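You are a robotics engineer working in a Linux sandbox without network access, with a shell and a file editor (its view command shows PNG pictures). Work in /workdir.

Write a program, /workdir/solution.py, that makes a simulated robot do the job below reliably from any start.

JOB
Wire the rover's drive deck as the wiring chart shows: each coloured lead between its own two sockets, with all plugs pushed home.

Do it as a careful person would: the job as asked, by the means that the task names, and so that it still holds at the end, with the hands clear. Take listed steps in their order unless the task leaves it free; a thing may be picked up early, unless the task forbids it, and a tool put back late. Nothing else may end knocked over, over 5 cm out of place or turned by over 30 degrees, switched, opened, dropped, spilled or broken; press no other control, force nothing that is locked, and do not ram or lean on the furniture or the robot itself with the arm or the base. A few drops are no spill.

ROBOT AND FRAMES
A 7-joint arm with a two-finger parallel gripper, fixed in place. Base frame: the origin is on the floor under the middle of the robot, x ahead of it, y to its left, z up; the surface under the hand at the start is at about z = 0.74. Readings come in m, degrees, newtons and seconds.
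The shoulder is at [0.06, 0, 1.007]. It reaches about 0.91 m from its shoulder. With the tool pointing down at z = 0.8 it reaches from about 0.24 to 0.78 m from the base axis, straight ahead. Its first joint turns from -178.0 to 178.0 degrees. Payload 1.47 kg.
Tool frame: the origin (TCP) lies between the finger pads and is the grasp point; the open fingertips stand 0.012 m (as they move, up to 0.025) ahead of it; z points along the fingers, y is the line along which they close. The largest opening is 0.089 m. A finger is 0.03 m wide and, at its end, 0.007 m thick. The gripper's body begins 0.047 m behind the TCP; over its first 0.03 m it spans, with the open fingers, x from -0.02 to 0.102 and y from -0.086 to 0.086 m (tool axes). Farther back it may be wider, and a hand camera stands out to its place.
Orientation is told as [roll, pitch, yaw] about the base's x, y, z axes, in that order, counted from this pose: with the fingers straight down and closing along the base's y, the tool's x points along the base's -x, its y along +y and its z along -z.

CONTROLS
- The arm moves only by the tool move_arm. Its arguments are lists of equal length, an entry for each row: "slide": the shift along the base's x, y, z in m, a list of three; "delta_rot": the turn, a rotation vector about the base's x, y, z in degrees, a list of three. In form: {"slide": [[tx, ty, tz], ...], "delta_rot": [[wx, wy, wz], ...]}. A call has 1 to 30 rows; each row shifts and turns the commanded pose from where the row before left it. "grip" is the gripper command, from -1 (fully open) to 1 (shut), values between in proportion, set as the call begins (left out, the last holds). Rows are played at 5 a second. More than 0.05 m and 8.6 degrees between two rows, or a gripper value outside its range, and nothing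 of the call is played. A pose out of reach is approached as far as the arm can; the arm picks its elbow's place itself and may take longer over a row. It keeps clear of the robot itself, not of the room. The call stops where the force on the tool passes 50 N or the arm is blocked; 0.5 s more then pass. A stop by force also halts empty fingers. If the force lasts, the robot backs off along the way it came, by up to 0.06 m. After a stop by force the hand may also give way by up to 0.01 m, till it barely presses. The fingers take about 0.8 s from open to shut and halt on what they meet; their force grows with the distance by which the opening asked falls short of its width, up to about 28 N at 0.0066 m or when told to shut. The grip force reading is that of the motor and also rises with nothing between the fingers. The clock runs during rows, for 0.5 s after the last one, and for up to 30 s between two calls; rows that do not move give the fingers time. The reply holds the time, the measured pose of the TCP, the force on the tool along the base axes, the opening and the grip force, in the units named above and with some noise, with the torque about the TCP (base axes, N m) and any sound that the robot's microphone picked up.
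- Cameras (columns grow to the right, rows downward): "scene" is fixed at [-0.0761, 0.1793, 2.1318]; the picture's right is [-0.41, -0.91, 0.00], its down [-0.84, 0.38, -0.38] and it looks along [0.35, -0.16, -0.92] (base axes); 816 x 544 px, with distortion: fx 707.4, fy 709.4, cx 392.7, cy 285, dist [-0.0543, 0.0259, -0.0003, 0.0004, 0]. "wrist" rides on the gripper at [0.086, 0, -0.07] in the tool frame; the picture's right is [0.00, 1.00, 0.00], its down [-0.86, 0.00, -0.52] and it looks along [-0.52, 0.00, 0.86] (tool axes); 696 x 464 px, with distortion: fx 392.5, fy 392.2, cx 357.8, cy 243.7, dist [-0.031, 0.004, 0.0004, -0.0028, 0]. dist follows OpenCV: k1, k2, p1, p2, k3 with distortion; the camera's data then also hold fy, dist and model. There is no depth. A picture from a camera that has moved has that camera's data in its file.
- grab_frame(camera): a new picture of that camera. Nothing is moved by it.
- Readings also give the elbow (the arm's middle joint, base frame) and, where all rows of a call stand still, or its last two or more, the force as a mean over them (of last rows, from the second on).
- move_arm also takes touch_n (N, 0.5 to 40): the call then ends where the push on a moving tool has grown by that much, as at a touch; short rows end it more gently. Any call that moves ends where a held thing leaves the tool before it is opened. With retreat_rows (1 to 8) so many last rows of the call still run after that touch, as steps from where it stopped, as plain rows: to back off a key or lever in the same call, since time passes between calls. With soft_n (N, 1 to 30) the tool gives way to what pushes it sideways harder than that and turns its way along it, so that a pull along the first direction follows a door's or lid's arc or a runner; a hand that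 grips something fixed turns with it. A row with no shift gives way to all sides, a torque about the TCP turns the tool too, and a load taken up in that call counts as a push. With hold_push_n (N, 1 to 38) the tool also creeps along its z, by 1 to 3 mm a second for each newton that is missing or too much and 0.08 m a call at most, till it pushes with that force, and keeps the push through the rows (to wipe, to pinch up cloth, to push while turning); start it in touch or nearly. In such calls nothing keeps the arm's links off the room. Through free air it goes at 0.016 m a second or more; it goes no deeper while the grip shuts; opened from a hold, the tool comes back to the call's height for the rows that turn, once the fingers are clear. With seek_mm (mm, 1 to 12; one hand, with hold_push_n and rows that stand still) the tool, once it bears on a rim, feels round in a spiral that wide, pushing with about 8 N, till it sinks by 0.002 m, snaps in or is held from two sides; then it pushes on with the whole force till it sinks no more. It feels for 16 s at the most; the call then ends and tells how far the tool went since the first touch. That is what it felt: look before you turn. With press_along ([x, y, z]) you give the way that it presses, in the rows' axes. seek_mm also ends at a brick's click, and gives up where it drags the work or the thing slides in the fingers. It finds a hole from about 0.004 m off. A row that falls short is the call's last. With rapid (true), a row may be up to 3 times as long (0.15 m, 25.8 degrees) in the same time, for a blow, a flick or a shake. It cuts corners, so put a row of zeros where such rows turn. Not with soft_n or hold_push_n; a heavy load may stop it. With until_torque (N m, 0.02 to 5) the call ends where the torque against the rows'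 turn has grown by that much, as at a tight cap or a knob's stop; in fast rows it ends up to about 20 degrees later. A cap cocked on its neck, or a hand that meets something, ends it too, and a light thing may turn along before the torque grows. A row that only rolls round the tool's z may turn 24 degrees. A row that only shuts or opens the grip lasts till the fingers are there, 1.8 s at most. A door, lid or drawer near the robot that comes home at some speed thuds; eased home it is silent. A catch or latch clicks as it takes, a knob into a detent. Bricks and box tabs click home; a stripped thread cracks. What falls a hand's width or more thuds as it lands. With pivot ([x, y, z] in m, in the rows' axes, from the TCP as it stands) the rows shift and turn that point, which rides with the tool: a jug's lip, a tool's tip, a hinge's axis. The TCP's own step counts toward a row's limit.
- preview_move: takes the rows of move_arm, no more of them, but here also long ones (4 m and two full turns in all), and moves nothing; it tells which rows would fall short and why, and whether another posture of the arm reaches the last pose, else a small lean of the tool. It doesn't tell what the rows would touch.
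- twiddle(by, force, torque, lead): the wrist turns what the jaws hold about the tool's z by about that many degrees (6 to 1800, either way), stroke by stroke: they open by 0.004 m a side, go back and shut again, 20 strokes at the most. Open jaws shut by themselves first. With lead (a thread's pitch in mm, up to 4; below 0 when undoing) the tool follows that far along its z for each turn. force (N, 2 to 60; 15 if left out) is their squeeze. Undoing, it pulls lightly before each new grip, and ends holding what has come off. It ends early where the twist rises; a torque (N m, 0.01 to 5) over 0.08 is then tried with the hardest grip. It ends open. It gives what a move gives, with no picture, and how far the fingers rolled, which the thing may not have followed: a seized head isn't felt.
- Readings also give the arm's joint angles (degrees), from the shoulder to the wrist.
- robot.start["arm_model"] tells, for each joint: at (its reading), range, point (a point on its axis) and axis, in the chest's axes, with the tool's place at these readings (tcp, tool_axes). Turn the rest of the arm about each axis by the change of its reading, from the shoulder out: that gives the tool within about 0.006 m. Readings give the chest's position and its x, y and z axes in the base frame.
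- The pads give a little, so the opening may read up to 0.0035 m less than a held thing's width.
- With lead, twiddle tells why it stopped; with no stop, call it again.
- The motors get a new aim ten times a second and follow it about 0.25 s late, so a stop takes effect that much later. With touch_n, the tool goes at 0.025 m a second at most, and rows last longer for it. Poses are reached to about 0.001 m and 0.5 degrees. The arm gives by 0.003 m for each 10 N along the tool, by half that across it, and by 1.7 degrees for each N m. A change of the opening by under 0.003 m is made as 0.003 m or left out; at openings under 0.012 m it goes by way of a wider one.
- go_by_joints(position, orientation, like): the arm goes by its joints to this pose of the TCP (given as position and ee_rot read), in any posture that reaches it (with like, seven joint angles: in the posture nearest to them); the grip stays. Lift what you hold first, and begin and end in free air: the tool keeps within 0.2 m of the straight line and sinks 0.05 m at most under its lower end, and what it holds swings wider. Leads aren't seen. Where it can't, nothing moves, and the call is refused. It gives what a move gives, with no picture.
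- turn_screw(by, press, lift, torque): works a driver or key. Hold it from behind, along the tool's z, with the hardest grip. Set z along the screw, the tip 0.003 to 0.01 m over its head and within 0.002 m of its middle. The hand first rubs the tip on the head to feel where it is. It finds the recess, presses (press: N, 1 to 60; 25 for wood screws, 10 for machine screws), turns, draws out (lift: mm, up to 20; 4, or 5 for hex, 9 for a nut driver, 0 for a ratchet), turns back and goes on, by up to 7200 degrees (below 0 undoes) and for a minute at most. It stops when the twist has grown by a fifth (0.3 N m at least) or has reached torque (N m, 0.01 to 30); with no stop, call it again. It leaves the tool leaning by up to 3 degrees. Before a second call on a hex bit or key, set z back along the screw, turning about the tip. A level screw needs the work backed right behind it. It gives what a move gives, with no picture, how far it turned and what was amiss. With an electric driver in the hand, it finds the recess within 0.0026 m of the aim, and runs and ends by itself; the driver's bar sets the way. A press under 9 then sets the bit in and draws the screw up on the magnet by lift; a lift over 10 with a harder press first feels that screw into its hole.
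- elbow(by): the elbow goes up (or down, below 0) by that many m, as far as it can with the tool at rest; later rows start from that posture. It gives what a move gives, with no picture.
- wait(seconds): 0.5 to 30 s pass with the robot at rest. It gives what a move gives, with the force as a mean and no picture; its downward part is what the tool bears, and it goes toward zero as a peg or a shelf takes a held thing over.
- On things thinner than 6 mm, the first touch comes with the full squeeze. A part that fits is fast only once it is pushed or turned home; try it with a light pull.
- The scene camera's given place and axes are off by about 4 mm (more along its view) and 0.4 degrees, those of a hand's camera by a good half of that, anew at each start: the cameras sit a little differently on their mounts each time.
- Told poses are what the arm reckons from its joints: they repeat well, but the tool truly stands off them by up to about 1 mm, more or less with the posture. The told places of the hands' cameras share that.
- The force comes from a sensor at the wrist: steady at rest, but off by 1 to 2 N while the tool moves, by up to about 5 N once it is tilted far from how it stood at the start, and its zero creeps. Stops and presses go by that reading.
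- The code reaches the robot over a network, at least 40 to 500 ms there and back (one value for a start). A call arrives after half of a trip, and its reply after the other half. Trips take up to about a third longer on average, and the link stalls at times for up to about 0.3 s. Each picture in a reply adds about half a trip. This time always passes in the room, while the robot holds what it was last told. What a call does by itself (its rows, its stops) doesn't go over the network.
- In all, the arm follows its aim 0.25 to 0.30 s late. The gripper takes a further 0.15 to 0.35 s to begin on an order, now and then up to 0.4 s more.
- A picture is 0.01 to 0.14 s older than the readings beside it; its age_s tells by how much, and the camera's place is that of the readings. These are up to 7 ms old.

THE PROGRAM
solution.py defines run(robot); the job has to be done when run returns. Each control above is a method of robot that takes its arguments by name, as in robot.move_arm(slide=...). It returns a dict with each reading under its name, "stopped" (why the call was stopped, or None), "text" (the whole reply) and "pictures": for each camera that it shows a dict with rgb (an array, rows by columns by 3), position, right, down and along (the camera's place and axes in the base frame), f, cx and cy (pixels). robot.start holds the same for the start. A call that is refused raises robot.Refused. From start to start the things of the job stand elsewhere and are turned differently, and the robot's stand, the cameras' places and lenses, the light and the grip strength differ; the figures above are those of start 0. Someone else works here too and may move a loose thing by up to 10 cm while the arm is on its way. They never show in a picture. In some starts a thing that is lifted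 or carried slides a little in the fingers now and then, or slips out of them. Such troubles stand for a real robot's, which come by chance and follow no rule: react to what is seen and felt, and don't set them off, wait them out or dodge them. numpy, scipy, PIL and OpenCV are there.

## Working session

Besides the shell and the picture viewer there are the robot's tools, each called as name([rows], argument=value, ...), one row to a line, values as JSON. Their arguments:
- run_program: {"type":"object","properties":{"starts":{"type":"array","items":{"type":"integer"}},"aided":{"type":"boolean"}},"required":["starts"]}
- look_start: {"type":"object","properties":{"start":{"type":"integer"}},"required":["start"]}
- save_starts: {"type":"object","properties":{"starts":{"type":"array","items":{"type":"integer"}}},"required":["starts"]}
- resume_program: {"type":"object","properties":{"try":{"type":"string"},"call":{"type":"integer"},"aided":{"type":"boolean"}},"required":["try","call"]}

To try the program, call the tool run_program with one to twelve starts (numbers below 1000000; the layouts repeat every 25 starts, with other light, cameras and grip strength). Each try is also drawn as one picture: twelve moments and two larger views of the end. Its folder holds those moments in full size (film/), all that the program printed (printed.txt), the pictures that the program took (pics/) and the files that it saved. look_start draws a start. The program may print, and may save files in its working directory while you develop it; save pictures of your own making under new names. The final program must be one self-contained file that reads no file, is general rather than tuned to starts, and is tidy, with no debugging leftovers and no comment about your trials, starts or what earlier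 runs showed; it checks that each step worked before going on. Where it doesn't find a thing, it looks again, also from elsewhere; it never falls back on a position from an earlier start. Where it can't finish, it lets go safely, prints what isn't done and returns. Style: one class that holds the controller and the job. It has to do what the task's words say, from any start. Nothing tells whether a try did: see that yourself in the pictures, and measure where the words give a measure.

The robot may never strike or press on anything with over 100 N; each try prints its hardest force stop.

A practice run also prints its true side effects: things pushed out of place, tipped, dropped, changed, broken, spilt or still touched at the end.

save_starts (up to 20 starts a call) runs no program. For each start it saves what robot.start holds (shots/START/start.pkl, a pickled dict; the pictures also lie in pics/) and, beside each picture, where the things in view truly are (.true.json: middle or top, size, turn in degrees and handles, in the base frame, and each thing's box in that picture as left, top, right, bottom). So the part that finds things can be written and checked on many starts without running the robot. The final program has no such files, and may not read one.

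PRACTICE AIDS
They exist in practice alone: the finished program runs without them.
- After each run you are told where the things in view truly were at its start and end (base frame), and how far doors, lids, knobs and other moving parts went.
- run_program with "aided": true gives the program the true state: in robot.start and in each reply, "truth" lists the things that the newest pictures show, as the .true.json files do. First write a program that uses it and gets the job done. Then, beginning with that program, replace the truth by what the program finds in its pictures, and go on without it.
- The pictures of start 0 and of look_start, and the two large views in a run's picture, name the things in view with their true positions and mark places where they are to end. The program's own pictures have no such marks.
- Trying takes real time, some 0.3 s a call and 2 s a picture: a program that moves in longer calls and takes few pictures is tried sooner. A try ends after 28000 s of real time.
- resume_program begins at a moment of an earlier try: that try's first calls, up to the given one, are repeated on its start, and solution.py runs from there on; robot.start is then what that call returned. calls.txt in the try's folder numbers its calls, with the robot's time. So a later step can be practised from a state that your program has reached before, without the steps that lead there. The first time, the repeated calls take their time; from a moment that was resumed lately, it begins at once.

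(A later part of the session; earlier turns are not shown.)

```bash
cd /workdir; cat devtail.py; grep -n "square_up" -A7 runs/043_start157/log.txt | cut -c1-260 | head -80
```

```text
# ---- development wrapper ----
import pickle, time, os, traceback, functools
np.set_printoptions(precision=4, suppress=True, linewidth=220)
LOG = open('log.txt', 'w')
def log(*a): print(*a, file=LOG, flush=True)
def short(v):
    if isinstance(v, SimpleNamespace): return 'shot' if hasattr(v, 'rgb') else short(vars(v))
    if isinstance(v, dict): return '{' + ' '.join(f'{k}:{short(x)}' for k, x in v.items()) + '}'
    if isinstance(v, (list, tuple, np.ndarray)): return '[' + ' '.join(short(x) for x in list(v)[:8]) + ']'
    if isinstance(v, (float, np.floating)): return f'{v:.4f}' if abs(v) < 1.5 else f'{v:.1f}'
    return str(v)
class Spy:
    def __init__(s, robot): s.r = robot; s.start = robot.start; s.Refused = robot.Refused; s.n = 0; s.t = 0; s.pic = None; s.aided = 'truth' in robot.start
    def __getattr__(s, name):
        def call(**k):
            s.n += 1
            r = getattr(s.r, name)(**k)
            s.truth = r.get('truth')
            if name in ('grab_frame', 'preview_move') and 'heard' in r['text']: log('   between calls', [l for l in r['text'].split('\n') if 'heard' in l])
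            if name == 'grab_frame': s.pic = r['pictures'][k['camera']]
            elif name == 'preview_move':
                if 'short' in r['text']: log('     pv', r['text'][:150])
            else:
                s.t = r['t']
                R = Rotation.from_euler('xyz', r['ee_rot'], degrees=True).as_matrix() @ tool_axes(180, 0)
                extra = [l for l in r['text'].split('\n') if not l.startswith(('joints allow', 'stops so far')) and l.split(':')[0] not in ('t','position','ee_rot','force','moment','opening','grip_force','joint angles','elbow','chest position','chest axes','mean force','mean moment')]
                opts = ' '.join(f'{a[:4]}={short(b)}' for a, b in k.items() if a in ('grip', 'hold_push_n', 'soft_n', 'seek_mm', 'touch_n'))
                log(f"  {s.n} t{r['t']:.0f} {name[:2]}{len(k.get('slide', ''))} {opts}", short(r['position']), short(tool_angles(R).round(1) + 0.), 'F', r['force'], 'M', r['moment'], r['opening'], r['grip_force'], 'J', np.round(r['joint angles']).astype(int).tolist() if len(k.get('slide', 'x' * 20)) > 12 else '', ' '.join(extra)[:200])
            return r
        return call
class Dev(Wiring):
    shots = 0
    def look(self):
        shot = super().look(); self.shots += 1
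        T = self.robot.truth or []
        q = dict(self.robot.pic); q.update(tcp=self.tcp, R=self.axes, truth=T, opening=self.state['opening'], mount=self.mount, white=self.white, deck=self.deck, skew=self.skew, chart=self.chart, seated=dict(self.seated), seats=dict(self.seats), laid=dict(self.laid), expected=dict(self.expected), held=vars(self.held).copy() if self.held else None, call=self.robot.n)
        q['rgb'] = None; cv2.imwrite(f'q{self.shots:03d}.png', self.robot.pic['rgb'][..., ::-1]); pickle.dump(q, open(f'q{self.shots:03d}.pkl', 'wb'))
        extra = ''
        if self.held:
            P = [x for x in T if x['name'] == self.held.colour + ' plug' and np.linalg.norm(np.array(x['centre']) - self.tcp) < .07]
            mid = self.held.tip - (PINS[self.held.colour][0] - .001) * in_tool(self.held.angle); way = self.axes @ in_tool(self.held.angle)
            extra = f"believed {(mid * 1000).round(1)} a{self.held.angle:.0f} off-vertical {np.degrees(np.arccos(-way[2])):.0f}"
            for x in P[:1]: extra += f" | true {((np.array(x['centre']) - self.tcp) @ self.axes * 1000).round(1)} off-vertical {x['tilt']} at {x['centre']}"
        log('   pic', self.shots, extra)
        return shot
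    def peek(self, what):
        if self.robot.aided: log('   peek', what); self.look()
    def press(self, force, slides, turns=None, **options):
        r = super().press(force, slides, turns, **options)
        return r
    def plug_in(self, name):
        self.snaps0 = self.heard['snap']; return super().plug_in(name)
    def move(self, *goals, **k):
        r = super().move(*goals, **k)
        if k.get('touch_n') in (4, 40) and self.state['stopped']: self.peek('caught')
        return r
    def stir(self, *a):
        self.peek('before stir'); super().stir(*a)
    def feel_tip(self, level):
        super().feel_tip(level); self.peek('after feel')
    def relocate(self, shots, colour, plug):
        t = time.process_time(); fit, ok = super().relocate(shots, colour, plug); t = time.process_time() - t
        P = [x for x in self.robot.truth or [] if x['name'] == colour + ' plug' and np.linalg.norm(np.array(x['centre']) - fit[:3]) < .04]
        log('   refit', ok, short(fit), f'{t:.1f}s', *[f"err {((fit[:3] - .001 * plug_axes(fit)[:, 0] - x['centre']) * 1000).round(1)} yaw {wrap(2 * (fit[3] - x['yaw'] - 90)) / 2:.0f} true dip {90 - x['tilt']}" for x in P])
        return fit, ok
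def traced(name):
    inner = getattr(Dev, name)
    def call(self, *a, **k):
        if name not in QUIET: log(f'{name}', short(a), f'call {self.robot.n}')
        try: r = inner(self, *a, **k)
        except RuntimeError as e: log(f'{name} !! {e}'); raise
        if r is not None: log(f' {name} ->', short(r[:4] if name in ('entries', 'lay_ways') else r))
        return r
    setattr(Dev, name, call)
QUIET = ('lay_ways', 'find_plugs')
for name in QUIET + ('wire_end', 'take', 'bring_first', 'bring_second', 'plug_in', 'swivel', 'put_back', 'unplug', 'check_seats', 'feel_tip', 'rock_home', 'stir', 'disentangle', 'set_in', 'rake', 'push_fully', 'square_up', 'mend_grip', 'unwind_'):
    if hasattr(Dev, name): traced(name)
START = int(os.getcwd().split('start')[-1].split('_')[0]) if 'start' in os.getcwd() else -1
385:square_up [{pose:[[0.6218 0.1617 0.7815] 56.4 21.1] angle:30 askew:0 plug:[0.6235 0.1643 0.7556 56.4 38.9 -12.4] width:0.0180 back:[0.1604 0.2418 0.9570] before:[[0.6330 0.1786 0.8485] 56.4 21.1] off:0.0083 way:[[[0.6330 0.1786 0.8485] 56.4 21.1]]}] call 3
386-  311 t504 mo2  [0.6221 0.1609 0.8214] [56.5 21.1] F [0.6, -0.2, 0.4] M [-0.03, 0.1, -0.01] 0.0161 28.1 J  
387-bring_second [LM 2] call 311
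388-  313 t510 mo22  [0.6386 -0.0763 0.8587] [-66.4 -26.1] F [0.9, -1.3, 0.0] M [0.17, 0.1, 0.01] 0.0161 28.1 J [-8, 42, -10, 75, 27, 82, 41] 
389-plug_in [LM] call 313
390-   pic 51 believed [-7.2  0.  26.1] a30 off-vertical 4 | true [-7.9  0.4 24.7] off-vertical 5 at [0.631, -0.06, 0.84]
391-set_in [[0.6332 -0.0621 0.7723] -66.4 -26.1] call 314
392-  315 t511 mo2  [0.6400 -0.0773 0.8352] [-66.2 -26.0] F [0.9, -1.2, 0.8] M [0.13, 0.07, 0.0] 0.0161 28.0 J  
--
519:square_up [{pose:[[0.5659 -0.3324 0.7731] -77.9 50.7] angle:30 askew:0 plug:[0.5692 -0.3476 0.7520 282.1 9.3 22.6] width:0.0190 back:[-0.0460 0.2148 0.9756] before:[[0.5617 -0.3125 0.8413] -77.9 50.7] off:0.0298 way:[[[0.5617 -0.3125 0.8413] -77.9 50.7]]}]
520-  415 t677 mo2  [0.5662 -0.3322 0.8135] [-77.7 50.8] F [-0.9, -0.6, 0.3] M [0.09, -0.09, 0.13] 0.0161 27.8 J  
521-bring_second [LF 4] call 415
522-  417 t681 mo14  [0.6323 -0.1866 0.8608] [-91.6 -26.1] F [0.3, -1.1, 0.3] M [0.1, 0.04, 0.0] 0.0161 27.9 J [-31, 40, 6, 79, 21, 73, 58] 
523-plug_in [LF] call 417
524-   pic 67 believed [-6.   0.  25.6] a30 off-vertical 4 | true [-12.9  -0.1  20.6] off-vertical 6 at [0.633, -0.166, 0.848]
525-set_in [[0.6335 -0.1724 0.7720] -91.6 -26.1] call 418
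526-  419 t682 mo2  [0.6337 -0.1880 0.8325] [-91.7 -26.3] F [0.4, -0.9, 0.1] M [0.09, 0.06, 0.02] 0.0161 28.1 J  
```

```bash
cd /workdir; grep -n "mend_grip" -B8 -A8 runs/043_start160/log.txt | cut -c1-280 | head -70
```

```text
498-  404 t714 mo13  [0.5390 -0.1850 0.8605] [-64.6 -25.8] F [-1.1, 0.8, 0.3] M [-0.14, -0.14, -0.01] 0.016 27.9 J [-39, 32, 14, 92, 9, 78, 35] 
499-plug_in [LF] call 404
500-   pic 63 believed [-5.9  0.  25.3] a30 off-vertical 4 | true [-12.8  -0.   16.7] off-vertical 8 at [0.531, -0.168, 0.851]
501-set_in [[0.5335 -0.1721 0.7717] -64.6 -25.8] call 405
502-  406 t715 mo2  [0.5400 -0.1855 0.8321] [-64.6 -26.3] F [-1.1, 0.7, 0.3] M [-0.12, -0.14, -0.02] 0.016 27.6 J  
503-  407 t716 mo2 touc=6 [0.5405 -0.1860 0.8181] [-64.6 -25.8] F [-1.3, 0.7, 0.3] M [-0.13, -0.17, -0.03] 0.016 27.9 J  
504-  408 t730 mo3 hold=28 seek=6 soft=1 [0.5425 -0.1902 0.7977] [-60.8 -33.1] F [-1.5, 1.0, 1.3] M [-0.17, -0.15, 0.07] 0.016 28.2 J  the tool went since the first touch: [0.0014, -0.0043, -0.0064] stopped in row 3: it sank and bears again, or is held from two sides; the command
505-rock_home [[0.5335 -0.1721 0.7717] -64.6 12] call 408
506:mend_grip [[0.5335 -0.1721 0.7717]] call 408
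507-  409 t732 mo7 hold=2 soft=1 [0.5425 -0.1903 0.7977] [-60.8 -33.1] F [-1.1, 1.2, 0.7] M [-0.18, -0.14, 0.05] 0.016 28.5 J  
508-  410 t734 mo4  [0.5423 -0.1903 0.7977] [-61.0 -33.1] F [1.5, 2.8, 1.8] M [-0.09, -0.24, -0.03] 0.016 27.6 J  
509-  411 t735 mo4  [0.5425 -0.1902 0.7977] [-60.9 -33.1] F [-4.4, 0.5, 2.4] M [-0.19, -0.13, 0.03] 0.016 28.2 J  
510-  412 t737 mo4  [0.5424 -0.1903 0.7978] [-60.9 -33.1] F [-1.3, 1.0, 0.8] M [-0.15, -0.15, 0.02] 0.016 28.1 J  
511:mend_grip !! the plug has shifted in the fingers
512-rock_home !! the plug has shifted in the fingers
513-set_in !! the plug has shifted in the fingers
514-  413 t739 mo5  [0.5426 -0.1907 0.8428] [-60.9 -33.1] F [-1.5, 1.1, 0.2] M [-0.17, -0.18, -0.05] 0.016 28.2 J  
515-disentangle [] call 413
516-  414 t743 mo4 touc=4 [0.5422 -0.1910 0.9317] [-60.9 -33.1] F [-1.5, 1.2, 0.2] M [-0.2, -0.19, -0.04] 0.016 28.0 J  
517-plug_in !! the plug has shifted in the fingers
518-wire_end !! the plug has shifted in the fingers
519-wire_end [white] call 414
--
579-  464 t818 mo15  [0.4589 -0.2201 0.8643] [-72.4 -26.1] F [-1.2, 0.9, 0.4] M [-0.16, -0.15, -0.03] 0.016 28.0 J [-25, 21, -13, 107, 20, 76, 26] 
580-plug_in [RADIO] call 464
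581-   pic 71 believed [-5.7  0.  26.5] a30 off-vertical 4
582-set_in [[0.4550 -0.2057 0.7721] -72.4 -26.1] call 465
583-  466 t819 mo2  [0.4603 -0.2194 0.8380] [-72.4 -26.1] F [-1.1, 0.8, 0.4] M [-0.14, -0.13, -0.03] 0.016 27.8 J  
584-  467 t821 mo2 touc=6 [0.4591 -0.2204 0.8230] [-72.4 -25.8] F [-1.0, 0.7, 0.3] M [-0.13, -0.11, -0.02] 0.016 27.6 J  
585-  468 t827 mo3 hold=28 seek=6 soft=1 [0.4610 -0.2228 0.7997] [-71.9 -28.9] F [-1.0, 1.2, 1.7] M [-0.17, -0.12, -0.06] 0.016 28.0 J  the tool went since the first touch: [0.0009, -0.002, -0.0089] stopped in row 3: it sank and bears again, or is held from two sides; the command
586-rock_home [[0.4550 -0.2057 0.7721] -72.4 13] call 468
587:mend_grip [[0.4550 -0.2057 0.7721]] call 468
588-  469 t829 mo7 hold=2 soft=1 [0.4611 -0.2228 0.7996] [-71.9 -28.9] F [-1.5, 1.5, 3.1] M [-0.14, -0.06, -0.05] 0.016 28.2 J  
589-  470 t831 mo4  [0.4610 -0.2228 0.7997] [-71.8 -28.8] F [1.2, 1.8, 2.7] M [-0.12, -0.16, -0.07] 0.016 27.4 J  
590-  471 t832 mo4  [0.4611 -0.2228 0.7996] [-71.9 -29.0] F [-3.3, 1.5, 4.3] M [-0.11, -0.09, -0.05] 0.016 28.0 J  
591-  472 t834 mo4  [0.4611 -0.2228 0.7996] [-71.9 -28.9] F [-1.2, 1.8, 3.7] M [-0.11, -0.1, -0.05] 0.016 27.7 J  
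592:mend_grip !! the plug has shifted in the fingers
593-rock_home !! the plug has shifted in the fingers
594-set_in !! the plug has shifted in the fingers
595-  473 t835 mo5  [0.4612 -0.2233 0.8436] [-71.9 -28.9] F [-1.1, 0.7, 0.4] M [-0.14, -0.14, -0.04] 0.016 28.0 J  
596-disentangle [] call 473
597-  474 t840 mo4 touc=4 [0.4608 -0.2231 0.9331] [-71.8 -29.1] F [-1.2, 0.9, 0.5] M [-0.17, -0.14, -0.05] 0.016 27.9 J  
598-plug_in !! the plug has shifted in the fingers
599-wire_end !! the plug has shifted in the fingers
600-wire_end [pink] call 474
```

```bash
cd /workdir; for s in 138 155 160; do echo == $s; grep -n "^mend_grip \[" -B3 -A4 runs/043_start$s/log.txt | cut -c1-250 | grep -v "^--"; done
```

```text
== 138
601-  490 t822 mo2 touc=6 [0.5124 -0.0925 0.8183] [-99.4 -30.2] F [0.9, -0.1, -0.5] M [0.06, 0.11, 0.05] 0.016 27.9 J  
602-  491 t835 mo3 hold=28 seek=6 soft=1 [0.5113 -0.0960 0.8023] [-100.1 -34.1] F [0.8, 0.0, -0.3] M [0.05, 0.1, 0.02] 0.016 28.1 J  the tool went since the first touch: [-0.0019, -0.0027, -0.004] stopped in row 3: it sank and bears again, or is held
603-rock_home [[0.5154 -0.0762 0.7722] -99.4 12] call 491
604:mend_grip [[0.5154 -0.0762 0.7722]] call 491
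605-  492 t837 mo7 hold=2 soft=1 [0.5113 -0.0961 0.8022] [-100.0 -34.2] F [0.2, 0.4, 1.9] M [0.09, 0.13, 0.04] 0.016 27.8 J  
606-  493 t838 mo4  [0.5111 -0.0960 0.8023] [-100.1 -34.1] F [4.1, -0.5, 0.1] M [0.03, 0.01, 0.02] 0.016 27.8 J  
607-  494 t840 mo4  [0.5115 -0.0961 0.8023] [-99.9 -34.2] F [-3.7, 0.4, 4.3] M [0.09, 0.18, 0.09] 0.016 28.0 J  
608-  495 t841 mo4  [0.5114 -0.0961 0.8023] [-100.0 -34.3] F [0.8, 0.3, 2.3] M [0.11, 0.12, 0.08] 0.016 28.1 J  
689-  555 t934 mo5 hold=10 grip=1.0000 soft=1 [0.5083 -0.1737 0.8088] [-79.3 -30.0] F [-1.2, 2.1, 8.5] M [0.35, 0.21, 0.08] 0.0164 27.8 J  
690-rock_home [[0.5054 -0.1544 0.7722] -78.9 13] call 555
691-  556 t936 mo7 hold=35 soft=1 [0.5085 -0.1732 0.8021] [-79.2 -29.8] F [0.1, 1.6, 32.5] M [0.37, 0.38, 0.16] 0.016 28.3 J  
692:mend_grip [[0.5054 -0.1544 0.7722]] call 556
693-  557 t938 mo7 hold=2 soft=1 [0.5072 -0.1724 0.8028] [-80.4 -28.0] F [1.1, -1.5, 1.7] M [0.12, 0.15, 0.06] 0.016 27.7 J  
694-  558 t939 mo4  [0.5070 -0.1724 0.8028] [-80.4 -28.0] F [4.7, -1.6, 0.5] M [0.08, 0.04, 0.02] 0.016 28.1 J  
695-  559 t940 mo4  [0.5075 -0.1725 0.8027] [-80.3 -28.1] F [-1.5, -1.7, 2.8] M [0.1, 0.26, 0.12] 0.016 28.2 J  
696-  560 t942 mo4  [0.5073 -0.1725 0.8027] [-80.3 -28.1] F [0.1, -1.2, 2.4] M [0.11, 0.2, 0.09] 0.016 27.6 J  
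767-  611 t1015 mo2 touc=6 [0.5047 0.1710 0.8188] [94.4 -25.9] F [-1.0, 0.1, -2.1] M [-0.11, -0.15, 0.06] 0.016 28.1 J  
768-  612 t1022 mo3 hold=28 seek=6 soft=1 [0.5041 0.1724 0.8023] [93.6 -27.5] F [-0.6, -0.2, -2.1] M [-0.07, -0.08, 0.04] 0.016 27.7 J  the tool went since the first touch: [-0.0011, 0.0007, -0.0063] stopped in row 3: it sank and bears again, or is h
769-rock_home [[0.5060 0.1559 0.7721] 94.2 14] call 612
770:mend_grip [[0.5060 0.1559 0.7721]] call 612
771-  613 t1024 mo7 hold=2 soft=1 [0.5040 0.1724 0.8023] [93.6 -27.6] F [-1.6, 0.0, 4.8] M [-0.11, -0.07, 0.05] 0.016 28.1 J  
772-  614 t1026 mo4  [0.5041 0.1725 0.8022] [93.7 -27.6] F [-4.6, -1.2, 6.3] M [-0.08, -0.05, 0.06] 0.016 28.3 J  
773-  615 t1027 mo4  [0.5039 0.1723 0.8023] [93.6 -27.4] F [3.0, 0.5, 3.1] M [-0.09, -0.14, 0.03] 0.016 27.5 J  
774-  616 t1029 mo4  [0.5040 0.1724 0.8023] [93.6 -27.6] F [0.8, 0.0, 4.0] M [-0.14, -0.07, 0.04] 0.016 28.0 J  
== 155
550-  455 t751 mo4 hold=13 [0.5882 -0.1378 0.8018] [-72.2 -31.8] F [-15.5, 17.2, 14.5] M [0.54, 0.15, 0.14] 0.016 17.2 J  
551-  456 t752 mo5 hold=10 grip=1.0000 soft=1 [0.5867 -0.1368 0.8026] [-73.6 -29.4] F [-2.2, 4.2, 11.8] M [0.3, 0.01, 0.01] 0.016 27.7 J  
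552-rock_home [[0.5826 -0.1232 0.7720] -73.1 12] call 456
553:mend_grip [[0.5826 -0.1232 0.7720]] call 456
554-  457 t754 mo7 hold=2 soft=1 [0.5862 -0.1363 0.8028] [-74.2 -28.1] F [-1.1, 1.6, 4.6] M [0.09, -0.08, 0.0] 0.016 27.9 J  
555-  458 t756 mo4  [0.5860 -0.1363 0.8028] [-74.2 -28.0] F [2.2, 1.9, 3.4] M [0.11, -0.19, -0.07] 0.016 27.5 J  
556-  459 t758 mo4  [0.5865 -0.1363 0.8027] [-74.2 -28.3] F [-5.2, 2.0, 5.8] M [0.15, 0.1, 0.06] 0.016 28.3 J  
557-  460 t759 mo4  [0.5862 -0.1362 0.8028] [-74.2 -28.1] F [-0.7, 1.1, 2.4] M [0.12, -0.09, -0.02] 0.016 28.1 J  
697-  572 t940 mo2 touc=6 [0.5083 -0.1709 0.8224] [-79.3 -26.2] F [-0.9, -0.1, -0.6] M [0.04, -0.13, -0.01] 0.016 27.5 J  
698-  573 t945 mo3 hold=28 seek=6 soft=1 [0.5093 -0.1752 0.8028] [-78.3 -28.6] F [-1.0, 0.4, -0.2] M [0.02, -0.17, 0.0] 0.016 27.9 J  the tool went since the first touch: [0.0007, -0.0018, -0.0079] stopped in row 3: it sank and bears again, or is hel
699-rock_home [[0.5048 -0.1562 0.7724] -79.3 13] call 573
700:mend_grip [[0.5048 -0.1562 0.7724]] call 573
701-  574 t947 mo7 hold=2 soft=1 [0.5093 -0.1752 0.8027] [-78.3 -28.6] F [-1.9, 0.6, 1.9] M [0.09, -0.16, -0.01] 0.016 27.5 J  
702-  575 t948 mo4  [0.5091 -0.1753 0.8027] [-78.4 -28.7] F [2.0, 1.2, 1.0] M [0.14, -0.22, -0.06] 0.016 27.8 J  
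703-  576 t950 mo4  [0.5094 -0.1752 0.8027] [-78.4 -28.7] F [-4.4, 0.8, 3.1] M [0.04, -0.1, -0.02] 0.016 27.5 J  
704-  577 t951 mo4  [0.5093 -0.1753 0.8027] [-78.4 -28.7] F [-1.5, 1.0, 2.2] M [0.07, -0.17, -0.05] 0.016 28.4 J  
765-  621 t1022 mo2 touc=6 [0.5172 -0.1646 0.8239] [-34.2 -25.9] F [-0.1, 0.4, -0.4] M [-0.05, -0.02, 0.07] 0.016 27.7 J  
766-  622 t1028 mo3 hold=28 seek=6 soft=1 [0.5213 -0.1666 0.8029] [-34.3 -34.0] F [0.1, 1.0, 0.9] M [-0.03, -0.03, 0.05] 0.016 27.9 J  the tool went since the first touch: [0.004, -0.0024, -0.0128] stopped in row 3: it sank and bears again, or is hel
767-rock_home [[0.5050 -0.1563 0.7726] -34.2 13] call 622
768:mend_grip [[0.5050 -0.1563 0.7726]] call 622
769-  623 t1030 mo7 hold=2 soft=1 [0.5213 -0.1666 0.8029] [-34.3 -34.2] F [-0.8, 1.0, 2.2] M [-0.02, -0.01, 0.06] 0.016 27.8 J  
770-  624 t1032 mo4  [0.5213 -0.1668 0.8029] [-34.3 -34.2] F [0.0, 2.5, 2.4] M [0.03, 0.0, 0.04] 0.016 27.5 J  
771-  625 t1034 mo4  [0.5215 -0.1666 0.8029] [-34.3 -34.3] F [-2.6, -0.6, 3.0] M [-0.05, 0.1, 0.11] 0.016 27.4 J  
772-  626 t1035 mo4  [0.5214 -0.1666 0.8029] [-34.3 -34.2] F [-1.0, 1.2, 2.8] M [-0.05, -0.03, 0.07] 0.016 27.6 J  
852-  694 t1164 mo6 hold=24 [0.4971 -0.1641 0.8031] [-123.7 -26.3] F [-11.1, 2.0, 24.1] M [0.34, -0.04, 0.09] 0.016 27.5 J  
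853-rock_home [[0.5049 -0.1559 0.7722] -124.1 13] call 694
854-  695 t1166 mo7 hold=35 soft=1 [0.4966 -0.1644 0.8028] [-123.8 -27.5] F [-1.9, 0.7, 34.7] M [0.47, -0.12, 0.02] 0.016 28.2 J  
855:mend_grip [[0.5049 -0.1559 0.7722]] call 695
856-  696 t1168 mo7 hold=2 soft=1 [0.4922 -0.1605 0.8033] [-124.2 -25.1] F [-0.5, -0.5, 2.3] M [0.11, -0.09, 0.03] 0.016 27.9 J  
857-  697 t1169 mo4  [0.4910 -0.1592 0.8033] [-124.1 -25.1] F [0.6, -1.4, 2.2] M [0.02, -0.13, -0.01] 0.016 27.9 J  
858-  698 t1171 mo4  [0.4932 -0.1603 0.8033] [-124.1 -25.2] F [-2.4, 0.4, 3.9] M [0.13, -0.08, 0.03] 0.016 27.5 J  
859-  699 t1172 mo4  [0.4930 -0.1602 0.8033] [-124.1 -25.1] F [0.5, -1.3, 2.3] M [0.06, -0.12, 0.01] 0.016 27.7 J  
975-  775 t1318 mo7 hold=35 soft=1 [0.4595 -0.0831 0.8039] [-160.8 -26.1] F [1.0, -0.4, 32.6] M [0.2, -0.25, 0.08] 0.016 27.7 J  
976-  776 t1320 mo3 hold=14 [0.4610 -0.0821 0.8041] [-160.8 -19.5] F [2.7, -0.4, 15.7] M [0.16, -0.16, 0.04] 0.016 27.5 J  
977-  777 t1322 mo7 hold=35 soft=1 [0.4623 -0.0815 0.8019] [-160.9 -19.0] F [0.0, -1.2, 33.4] M [0.1, -0.07, 0.06] 0.016 27.3 J  
978:mend_grip [[0.4749 -0.0780 0.7721]] call 777
979-  778 t1324 mo7 hold=2 soft=1 [0.4545 -0.0803 0.8018] [-160.8 -18.3] F [0.0, -0.3, 2.3] M [0.11, -0.12, 0.04] 0.016 28.2 J  
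980-  779 t1325 mo4  [0.4539 -0.0789 0.8015] [-160.9 -18.3] F [0.3, -1.8, 2.6] M [0.09, -0.08, 0.05] 0.016 28.6 J  
981-  780 t1326 mo4  [0.4547 -0.0814 0.8018] [-160.8 -18.2] F [-2.7, 2.0, 5.5] M [0.12, -0.04, 0.02] 0.016 28.2 J  
982-  781 t1328 mo4  [0.4546 -0.0813 0.8017] [-161.0 -18.3] F [-0.5, -0.8, 3.1] M [0.04, -0.08, 0.03] 0.016 27.6 J  
== 160
503-  407 t716 mo2 touc=6 [0.5405 -0.1860 0.8181] [-64.6 -25.8] F [-1.3, 0.7, 0.3] M [-0.13, -0.17, -0.03] 0.016 27.9 J  
504-  408 t730 mo3 hold=28 seek=6 soft=1 [0.5425 -0.1902 0.7977] [-60.8 -33.1] F [-1.5, 1.0, 1.3] M [-0.17, -0.15, 0.07] 0.016 28.2 J  the tool went since the first touch: [0.0014, -0.0043, -0.0064] stopped in row 3: it sank and bears again, or is he
505-rock_home [[0.5335 -0.1721 0.7717] -64.6 12] call 408
506:mend_grip [[0.5335 -0.1721 0.7717]] call 408
507-  409 t732 mo7 hold=2 soft=1 [0.5425 -0.1903 0.7977] [-60.8 -33.1] F [-1.1, 1.2, 0.7] M [-0.18, -0.14, 0.05] 0.016 28.5 J  
508-  410 t734 mo4  [0.5423 -0.1903 0.7977] [-61.0 -33.1] F [1.5, 2.8, 1.8] M [-0.09, -0.24, -0.03] 0.016 27.6 J  
509-  411 t735 mo4  [0.5425 -0.1902 0.7977] [-60.9 -33.1] F [-4.4, 0.5, 2.4] M [-0.19, -0.13, 0.03] 0.016 28.2 J  
510-  412 t737 mo4  [0.5424 -0.1903 0.7978] [-60.9 -33.1] F [-1.3, 1.0, 0.8] M [-0.15, -0.15, 0.02] 0.016 28.1 J  
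584-  467 t821 mo2 touc=6 [0.4591 -0.2204 0.8230] [-72.4 -25.8] F [-1.0, 0.7, 0.3] M [-0.13, -0.11, -0.02] 0.016 27.6 J  
585-  468 t827 mo3 hold=28 seek=6 soft=1 [0.4610 -0.2228 0.7997] [-71.9 -28.9] F [-1.0, 1.2, 1.7] M [-0.17, -0.12, -0.06] 0.016 28.0 J  the tool went since the first touch: [0.0009, -0.002, -0.0089] stopped in row 3: it sank and bears again, or is he
586-rock_home [[0.4550 -0.2057 0.7721] -72.4 13] call 468
587:mend_grip [[0.4550 -0.2057 0.7721]] call 468
588-  469 t829 mo7 hold=2 soft=1 [0.4611 -0.2228 0.7996] [-71.9 -28.9] F [-1.5, 1.5, 3.1] M [-0.14, -0.06, -0.05] 0.016 28.2 J  
589-  470 t831 mo4  [0.4610 -0.2228 0.7997] [-71.8 -28.8] F [1.2, 1.8, 2.7] M [-0.12, -0.16, -0.07] 0.016 27.4 J  
590-  471 t832 mo4  [0.4611 -0.2228 0.7996] [-71.9 -29.0] F [-3.3, 1.5, 4.3] M [-0.11, -0.09, -0.05] 0.016 28.0 J  
591-  472 t834 mo4  [0.4611 -0.2228 0.7996] [-71.9 -28.9] F [-1.2, 1.8, 3.7] M [-0.11, -0.1, -0.05] 0.016 27.7 J  
```

```bash
cd /workdir; for s in 138 155 157 160; do echo == $s; grep -n "^square_up" -B3 -A7 runs/043_start$s/log.txt | grep -v "pic\|set_in\|plug_in\|bring_second" | sed -e 's/{pose.*plug:/plug:/' -e 's/back:.*//' | cut -c1-170 ; done
```

```text
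== 138
347-  289 t491 mo3 grip=0.3761 [0.3840 -0.1857 0.8043] [-81.1 45.7] F [-1.3, 0.1, -2.0] M [-0.21, -0.18, 0.13] 0.0261 0.1 J  
348-  290 t493 mo3 touc=8 [0.3847 -0.1896 0.7749] [-81.1 45.7] F [-1.5, 0.2, -1.9] M [-0.2, -0.19, 0.15] 0.0261 0.1 J  
349-  291 t494 mo1 grip=1.0000 [0.3847 -0.1895 0.7750] [-81.1 45.7] F [-1.5, 0.1, -1.8] M [-0.21, -0.2, 0.16] 0.0207 27.8 J  
350:square_up [plug:[0.3867 -0.2034 0.7522 279.0 14.3 -19.3] width:0.0187 
351-  292 t495 mo1 grip=0.3701 [0.3847 -0.1895 0.7750] [-81.1 45.7] F [-1.5, 0.3, -2.0] M [-0.22, -0.19, 0.15] 0.0285 0.0 J  
352-  293 t497 mo5 touc=6 [0.3946 -0.1887 0.7783] [-75.7 44.9] F [-1.7, 0.0, -0.9] M [-0.16, -0.13, 0.14] 0.0281 0.0 J  stopped in row 5: the force on the tool changed by
353-  294 t498 mo1 grip=1.0000 [0.3940 -0.1897 0.7780] [-75.7 44.9] F [-1.6, -0.4, -1.7] M [-0.19, -0.13, 0.14] 0.0207 27.8 J  
354-  295 t500 mo4  [0.3851 -0.1892 0.7760] [-81.1 45.7] F [0.0, -0.6, 1.9] M [-0.31, -0.19, 0.14] 0.0164 27.6 J  
355-  296 t501 mo2  [0.3835 -0.1900 0.8127] [-81.1 45.6] F [-1.3, -0.1, -2.3] M [-0.22, -0.18, 0.12] 0.0164 27.5 J  
357-  298 t507 mo30  [0.3974 -0.0174 0.9425] [109.9 -22.2] F [-0.5, 0.3, -1.5] M [-0.1, -0.11, 0.01] 0.016 27.6 J [36, -30, -23, 149, -38, 63, -76] 
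--
635-  513 t866 mo3 grip=0.3471 [0.5912 -0.3117 0.8100] [-36.9 15.8] F [0.0, 0.7, -1.7] M [-0.12, -0.06, -0.03] 0.0289 0.0 J  
636-  514 t868 mo3 touc=8 [0.5826 -0.3047 0.7836] [-36.4 15.9] F [0.1, 0.3, -1.6] M [-0.06, -0.06, -0.01] 0.0289 0.0 J  
637-  515 t869 mo1 grip=1.0000 [0.5825 -0.3046 0.7835] [-36.4 15.9] F [0.0, 0.4, -1.7] M [-0.07, -0.06, -0.01] 0.0207 27.6 J  
638:square_up [plug:[0.5829 -0.3050 0.7567 323.4 44.3 31.9] width:0.0200 
639-  516 t871 mo1 grip=0.3701 [0.5826 -0.3047 0.7836] [-36.4 15.9] F [0.2, 0.4, -1.7] M [-0.07, -0.05, -0.02] 0.0285 0.0 J  
640-  517 t872 mo5 touc=6 [0.5773 -0.3103 0.7821] [-53.5 13.2] F [0.5, 0.6, -1.9] M [-0.06, -0.04, -0.04] 0.0285 0.1 J  
641-  518 t874 mo1 grip=1.0000 [0.5772 -0.3100 0.7822] [-53.5 13.2] F [0.4, 0.7, -1.6] M [-0.05, -0.06, -0.04] 0.016 27.7 J  
642-  519 t876 mo6  [0.5828 -0.3054 0.7834] [-36.9 16.0] F [-0.7, -0.4, 0.5] M [-0.14, -0.05, -0.04] 0.016 28.3 J  
643-  520 t876 mo2  [0.5819 -0.3034 0.8228] [-36.3 15.4] F [-0.1, 0.5, -1.9] M [-0.1, -0.08, -0.03] 0.016 27.4 J  
645-  522 t880 mo16  [0.5134 -0.0926 0.8610] [-99.1 -26.0] F [0.6, 0.1, -1.0] M [0.06, 0.07, 0.02] 0.016 28.3 J [-28, 12, 6, 123, 30, 56, 58] 
--
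723-  578 t967 mo3 grip=0.3965 [0.4574 -0.2681 0.8098] [-48.3 29.8] F [-0.1, 0.8, -2.0] M [-0.19, -0.13, -0.03] 0.0261 0.0 J  
724-  579 t969 mo3 touc=8 [0.4543 -0.2649 0.7792] [-48.3 29.8] F [-0.5, 1.0, -1.9] M [-0.2, -0.18, -0.02] 0.0261 0.1 J  
725-  580 t970 mo1 grip=1.0000 [0.4543 -0.2648 0.7791] [-48.3 29.8] F [-0.5, 1.0, -1.9] M [-0.2, -0.18, -0.03] 0.016 27.9 J  
726:square_up [plug:[0.4589 -0.2700 0.7539 311.7 30.2 11.2] width:0.0178 
727-  581 t972 mo2  [0.4542 -0.2643 0.8189] [-48.3 29.8] F [-0.5, 0.9, -2.0] M [-0.2, -0.17, -0.02] 0.016 27.9 J  
729-  583 t975 mo11  [0.5182 -0.1629 0.8641] [-34.3 -26.1] F [0.3, -0.2, -0.5] M [0.04, 0.06, 0.0] 0.016 28.2 J  
733-  585 t976 mo2  [0.5174 -0.1630 0.8375] [-34.3 -26.1] F [0.2, -0.6, -0.9] M [0.1, 0.06, -0.02] 0.016 27.6 J  
--
804-  637 t1056 mo3 grip=0.3769 [0.5260 0.2827 0.8103] [97.4 19.1] F [0.7, -0.1, -0.8] M [0.08, 0.09, 0.02] 0.0261 0.0 J  
805-  638 t1058 mo3 touc=8 [0.5275 0.2738 0.7822] [97.3 19.1] F [0.6, 0.1, -0.8] M [0.04, 0.08, 0.01] 0.0261 0.1 J  
806-  639 t1059 mo1 grip=1.0000 [0.5275 0.2738 0.7823] [97.4 19.1] F [0.7, 0.1, -0.5] M [0.04, 0.1, 0.02] 0.0164 27.6 J  
807:square_up [plug:[0.5271 0.2758 0.7559 97.6 41.0 18.9] width:0.0187 
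808-  640 t1060 mo2  [0.5278 0.2739 0.8223] [97.7 18.7] F [0.5, 0.2, -1.1] M [0.04, 0.07, 0.01] 0.0164 28.5 J  
810-  642 t1065 mo14  [0.4929 0.1661 0.8611] [139.1 -25.9] F [-0.5, 0.5, -2.0] M [-0.13, -0.16, -0.01] 0.0164 27.7 J [12, 4, 17, 134, -42, 40, -78] 
814-  644 t1066 mo2  [0.4937 0.1669 0.8346] [139.5 -26.1] F [-0.5, 0.4, -2.1] M [-0.1, -0.17, 0.0] 0.0164 28.1 J  
--
871-  687 t1162 mo3 grip=0.3444 [0.5546 -0.1988 0.8094] [-59.8 29.8] F [-0.8, 0.3, -2.1] M [-0.19, -0.19, 0.01] 0.0289 0.1 J  
872-  688 t1164 mo3 touc=8 [0.5546 -0.1991 0.7806] [-59.2 29.8] F [-0.7, 0.1, -2.3] M [-0.16, -0.2, 0.04] 0.0289 0.1 J  
873-  689 t1166 mo1 grip=1.0000 [0.5546 -0.1991 0.7806] [-59.3 29.8] F [-0.7, 0.3, -2.2] M [-0.16, -0.2, 0.03] 0.0222 27.7 J  
874:square_up [plug:[0.5582 -0.2048 0.7548 300.5 30.2 -33.4] width:0.0201 
875-  690 t1167 mo1 grip=0.3701 [0.5546 -0.1991 0.7806] [-59.3 29.8] F [-0.8, 0.1, -2.2] M [-0.17, -0.21, 0.03] 0.0281 0.1 J  
876-  691 t1169 mo5 touc=6 [0.5472 -0.2019 0.7780] [-71.8 27.5] F [-0.7, 0.1, -2.2] M [-0.13, -0.26, 0.02] 0.0281 0.0 J  
877-  692 t1171 mo1 grip=1.0000 [0.5472 -0.2020 0.7781] [-71.8 27.5] F [-0.7, 0.3, -2.2] M [-0.15, -0.27, 0.01] 0.0215 27.9 J  
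878-  693 t1172 mo5  [0.5548 -0.1985 0.7804] [-59.8 29.7] F [-0.9, -0.2, -2.5] M [-0.15, -0.21, 0.03] 0.0215 28.2 J  
879-  694 t1174 mo2  [0.5544 -0.1988 0.8206] [-59.3 30.1] F [-1.4, 0.0, -2.6] M [-0.15, -0.29, 0.07] 0.0215 27.9 J  
881-  696 t1178 mo17  [0.5300 0.0229 0.8598] [17.2 -26.3] F [-0.7, -1.1, -0.8] M [0.12, -0.04, -0.07] 0.0215 28.6 J [-4, 28, 12, 97, -10, 82, -6] 
== 155
324-  267 t436 mo3 grip=0.3592 [0.3900 -0.1888 0.8045] [-78.8 46.1] F [1.4, -0.3, 2.1] M [0.25, 0.19, -0.13] 0.0288 0.0 J  
325-  268 t438 mo3 touc=8 [0.3917 -0.1934 0.7752] [-78.8 45.6] F [1.3, -0.7, 1.9] M [0.28, 0.17, -0.1] 0.0288 0.2 J  
326-  269 t439 mo1 grip=1.0000 [0.3916 -0.1934 0.7753] [-78.8 45.6] F [1.3, -0.6, 2.1] M [0.26, 0.18, -0.11] 0.0216 27.9 J  
327:square_up [plug:[0.3940 -0.2066 0.7526 281.4 14.2 -26.4] width:0.0195 
328-  270 t440 mo1 grip=0.3701 [0.3916 -0.1934 0.7752] [-78.8 45.6] F [1.5, -0.7, 1.9] M [0.28, 0.2, -0.13] 0.0283 0.0 J  
329-  271 t442 mo5 touc=6 [0.3988 -0.1931 0.7773] [-74.1 45.3] F [1.6, -0.4, 2.0] M [0.27, 0.16, -0.17] 0.0283 0.0 J  stopped in row 5: the force on the tool changed by a
330-  272 t444 mo1 grip=1.0000 [0.3991 -0.1931 0.7774] [-73.9 45.1] F [1.5, -0.7, 2.5] M [0.23, 0.17, -0.17] 0.016 27.7 J  
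331-  273 t445 mo4  [0.3913 -0.1936 0.7766] [-78.7 46.1] F [2.3, -2.7, 5.9] M [0.15, 0.2, -0.21] 0.016 27.7 J  
332-  274 t446 mo2  [0.3908 -0.1920 0.8128] [-78.6 45.4] F [1.5, -0.5, 1.4] M [0.22, 0.19, -0.15] 0.016 27.7 J  
334-  276 t453 mo30  [0.3966 -0.0136 0.9405] [117.5 -23.1] F [1.1, -0.3, 0.3] M [0.09, 0.11, -0.03] 0.0165 27.7 J [35, -33, -23, 152, -40, 61, -81] 
--
362-  297 t488 mo4 grip=0.3465 [0.5638 0.2180 0.8126] [49.8 19.4] F [-0.3, -0.3, -0.4] M [0.07, -0.05, 0.01] 0.0288 0.0 J  
363-  298 t490 mo3 touc=8 [0.5578 0.2099 0.7849] [49.2 19.5] F [-0.3, -0.4, -0.4] M [0.08, -0.06, 0.01] 0.0288 0.0 J  
364-  299 t491 mo1 grip=1.0000 [0.5581 0.2099 0.7850] [49.3 19.3] F [-0.8, 0.0, 0.0] M [0.01, -0.12, -0.02] 0.0221 27.8 J  
365:square_up [plug:[0.5598 0.2119 0.7585 49.5 40.5 -32.2] width:0.0200 
366-  300 t492 mo1 grip=0.3701 [0.5581 0.2099 0.7850] [49.3 19.3] F [-0.3, -0.3, 0.0] M [0.05, -0.05, 0.0] 0.0277 0.1 J  
367-  301 t494 mo5 touc=6 [0.5520 0.2150 0.7845] [65.4 16.9] F [-0.3, -0.6, 0.2] M [0.07, -0.04, 0.03] 0.0277 0.1 J  
368-  302 t496 mo1 grip=1.0000 [0.5520 0.2149 0.7843] [65.4 16.9] F [-0.5, -0.5, 0.2] M [0.08, -0.05, 0.02] 0.0165 27.6 J  
369-  303 t497 mo6  [0.5583 0.2094 0.7846] [49.4 19.8] F [-0.6, -0.5, 0.4] M [0.07, -0.06, 0.01] 0.016 28.0 J  
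370-  304 t498 mo2  [0.5578 0.2099 0.8240] [49.8 19.4] F [-0.3, -0.4, -0.1] M [0.07, -0.04, 0.02] 0.016 27.7 J  
372-  306 t503 mo19  [0.5925 -0.0235 0.8615] [-46.5 -26.2] F [-0.3, 0.2, -0.6] M [0.01, -0.03, -0.01] 0.0165 27.6 J [1, 36, -14, 85, 22, 83, 28] 
--
605-   refit True [0.5093 -0.2722 0.7541 -42.8 34.8 -69.9] 0.5s err [-0.3 -0.6  0.7] yaw -87 true dip 35
606-  504 t820 mo3 grip=0.3745 [0.5105 -0.2730 0.8093] [-42.8 24.9] F [0.6, -0.4, 0.5] M [0.07, 0.09, 0.02] 0.0288 0.1 J  
607-  505 t822 mo3 touc=8 [0.5067 -0.2703 0.7859] [-42.9 25.5] F [0.1, -0.3, 2.0] M [0.15, 0.11, 0.04] 0.0288 0.0 J  stopped in row 3: the force on the tool changed by as
608:square_up [plug:[0.5093 -0.2722 0.7541 -42.8 34.8 -69.9] width:0.0188 
609-rake [plug:[0.5093 -0.2722 0.7541 -42.8 34.8 -69.9] width:0.0188 
610-  506 t826 mo10 hold=6 grip=-1.0000 [0.5064 -0.2705 0.7610] [-42.9 25.4] F [0.6, -0.5, 1.0] M [0.12, 0.09, 0.04] 0.0888 0.6 J  
611-  507 t831 mo4 touc=15 [0.5169 -0.2788 0.8491] [-42.8 25.5] F [0.5, -0.3, 0.8] M [0.08, 0.1, 0.02] 0.0888 0.0 J  
612-  508 t832 mo1 grip=0.4151 [0.5170 -0.2788 0.8486] [-42.8 25.5] F [0.3, -0.7, 0.7] M [0.13, 0.07, 0.05] 0.026 0.0 J  
613-take !! the fingers did not close on the plug
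614-wire_end !! the fingers did not close on the plug
615-wire_end [white] call 508
--
731-  595 t977 mo3 grip=0.3496 [0.4781 -0.2802 0.8107] [-122.6 29.2] F [1.1, 0.0, 1.1] M [0.08, 0.08, -0.03] 0.0288 0.0 J  
732-  596 t979 mo3 touc=8 [0.4809 -0.2761 0.7824] [-122.6 29.2] F [0.9, -0.2, 1.1] M [0.1, 0.06, -0.01] 0.0288 0.1 J  
733-  597 t980 mo1 grip=1.0000 [0.4809 -0.2761 0.7825] [-122.6 29.2] F [1.0, 0.2, 1.2] M [0.06, 0.08, -0.02] 0.0221 28.0 J  
734:square_up [plug:[0.4768 -0.2818 0.7564 237.5 30.7 30.6] width:0.0199 
735-  598 t981 mo1 grip=0.3701 [0.4809 -0.2761 0.7825] [-122.6 29.2] F [1.1, 0.0, 0.9] M [0.06, 0.08, -0.02] 0.0277 0.1 J  
736-  599 t983 mo5 touc=6 [0.4746 -0.2711 0.7814] [-135.1 26.7] F [1.0, -0.3, 1.1] M [0.14, 0.08, -0.04] 0.0277 0.0 J  
737-  600 t984 mo1 grip=1.0000 [0.4747 -0.2711 0.7813] [-135.6 26.8] F [1.2, -0.4, 1.1] M [0.15, 0.1, -0.06] 0.016 27.8 J  
738-  601 t986 mo5  [0.4801 -0.2748 0.7824] [-122.2 29.6] F [0.3, 1.3, 4.0] M [0.02, 0.19, -0.07] 0.016 28.0 J  
739-  602 t987 mo2  [0.4808 -0.2773 0.8207] [-122.7 29.1] F [1.2, 0.0, 0.5] M [0.04, 0.1, -0.04] 0.016 27.5 J  
741-  604 t992 mo19  [0.5183 -0.1641 0.8656] [-34.2 -25.9] F [-0.1, 0.5, -0.3] M [-0.06, -0.03, 0.06] 0.016 28.4 J [-14, 30, -10, 92, 9, 84, 7] 
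== 157
382-  308 t500 mo3 grip=0.3927 [0.6266 0.1682 0.8093] [56.6 20.8] F [0.9, -0.3, 0.7] M [-0.02, 0.16, 0.01] 0.026 0.0 J  
383-  309 t502 mo3 touc=8 [0.6218 0.1629 0.7819] [56.1 21.3] F [0.3, -0.7, 0.7] M [0.03, 0.08, 0.0] 0.026 0.2 J  
384-  310 t504 mo1 grip=1.0000 [0.6219 0.1629 0.7819] [56.1 21.3] F [0.3, -0.7, 0.4] M [0.04, 0.07, 0.0] 0.0161 27.8 J  
385:square_up [plug:[0.6235 0.1643 0.7556 56.4 38.9 -12.4] width:0.0180 
386-  311 t504 mo2  [0.6221 0.1609 0.8214] [56.5 21.1] F [0.6, -0.2, 0.4] M [-0.03, 0.1, -0.01] 0.0161 28.1 J  
388-  313 t510 mo22  [0.6386 -0.0763 0.8587] [-66.4 -26.1] F [0.9, -1.3, 0.0] M [0.17, 0.1, 0.01] 0.0161 28.1 J [-8, 42, -10, 75, 27, 82, 41] 
392-  315 t511 mo2  [0.6400 -0.0773 0.8352] [-66.2 -26.0] F [0.9, -1.2, 0.8] M [0.13, 0.07, 0.0] 0.0161 28.0 J  
--
516-  412 t673 mo3 grip=0.3701 [0.5663 -0.3248 0.8024] [-77.7 50.6] F [-0.6, -0.9, 0.4] M [0.14, -0.07, 0.11] 0.0288 0.1 J  
517-  413 t675 mo3 touc=8 [0.5656 -0.3330 0.7728] [-77.7 50.8] F [-1.1, -0.1, 0.7] M [0.08, -0.1, 0.15] 0.0288 0.1 J  
518-  414 t676 mo1 grip=1.0000 [0.5656 -0.3330 0.7727] [-78.2 50.8] F [-0.9, -0.6, 0.7] M [0.11, -0.09, 0.15] 0.0161 28.0 J  
519:square_up [plug:[0.5692 -0.3476 0.7520 282.1 9.3 22.6] width:0.0190 
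520-  415 t677 mo2  [0.5662 -0.3322 0.8135] [-77.7 50.8] F [-0.9, -0.6, 0.3] M [0.09, -0.09, 0.13] 0.0161 27.8 J  
522-  417 t681 mo14  [0.6323 -0.1866 0.8608] [-91.6 -26.1] F [0.3, -1.1, 0.3] M [0.1, 0.04, 0.0] 0.0161 27.9 J [-31, 40, 6, 79, 21, 73, 58] 
526-  419 t682 mo2  [0.6337 -0.1880 0.8325] [-91.7 -26.3] F [0.4, -0.9, 0.1] M [0.09, 0.06, 0.02] 0.0161 28.1 J  
== 160
354-  295 t507 mo3 grip=0.3794 [0.4800 0.1607 0.8047] [46.4 39.5] F [0.5, 0.5, 0.9] M [-0.11, 0.14, 0.03] 0.026 0.1 J  
355-  296 t509 mo3 touc=8 [0.4798 0.1609 0.7756] [46.5 39.6] F [0.5, 0.7, 1.0] M [-0.14, 0.15, 0.02] 0.026 0.1 J  
356-  297 t511 mo1 grip=1.0000 [0.4798 0.1609 0.7756] [46.4 39.6] F [0.5, 0.6, 1.1] M [-0.14, 0.15, 0.03] 0.0165 28.1 J  
357:square_up [plug:[0.4879 0.1691 0.7514 46.5 20.5 17.7] width:0.0186 
358-  298 t512 mo2  [0.4799 0.1614 0.8146] [46.9 39.5] F [0.6, 0.8, 0.5] M [-0.12, 0.12, 0.02] 0.0165 27.8 J  
360-  300 t517 mo21  [0.5421 -0.0751 0.8623] [-52.5 -26.2] F [-0.9, 0.8, 0.1] M [-0.12, -0.11, 0.0] 0.0165 28.0 J [9, 30, -31, 98, 28, 82, 21] 
364-  302 t518 mo2  [0.5418 -0.0750 0.8336] [-52.5 -25.9] F [-0.9, 0.8, 0.1] M [-0.1, -0.12, -0.01] 0.0165 27.8 J  
--
492-  399 t705 mo3 grip=0.3749 [0.4861 -0.3145 0.8007] [-53.9 49.2] F [0.6, 0.3, -1.7] M [-0.19, -0.05, -0.05] 0.0288 0.0 J  
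493-  400 t708 mo3 touc=8 [0.4896 -0.3205 0.7719] [-53.4 49.4] F [0.5, 0.3, -1.6] M [-0.2, -0.06, -0.03] 0.0288 0.0 J  
494-  401 t709 mo1 grip=1.0000 [0.4895 -0.3205 0.7709] [-53.5 49.4] F [0.6, 0.2, -1.4] M [-0.17, -0.04, -0.04] 0.016 28.0 J  
495:square_up [plug:[0.4987 -0.3316 0.7501 306.3 10.7 19.9] width:0.0188 
496-  402 t710 mo2  [0.4899 -0.3191 0.8119] [-53.9 49.2] F [0.7, 0.2, -1.8] M [-0.2, -0.04, -0.05] 0.016 27.8 J  
498-  404 t714 mo13  [0.5390 -0.1850 0.8605] [-64.6 -25.8] F [-1.1, 0.8, 0.3] M [-0.14, -0.14, -0.01] 0.016 27.9 J [-39, 32, 14, 92, 9, 78, 35] 
502-  406 t715 mo2  [0.5400 -0.1855 0.8321] [-64.6 -26.3] F [-1.1, 0.7, 0.3] M [-0.12, -0.14, -0.02] 0.016 27.6 J  
```

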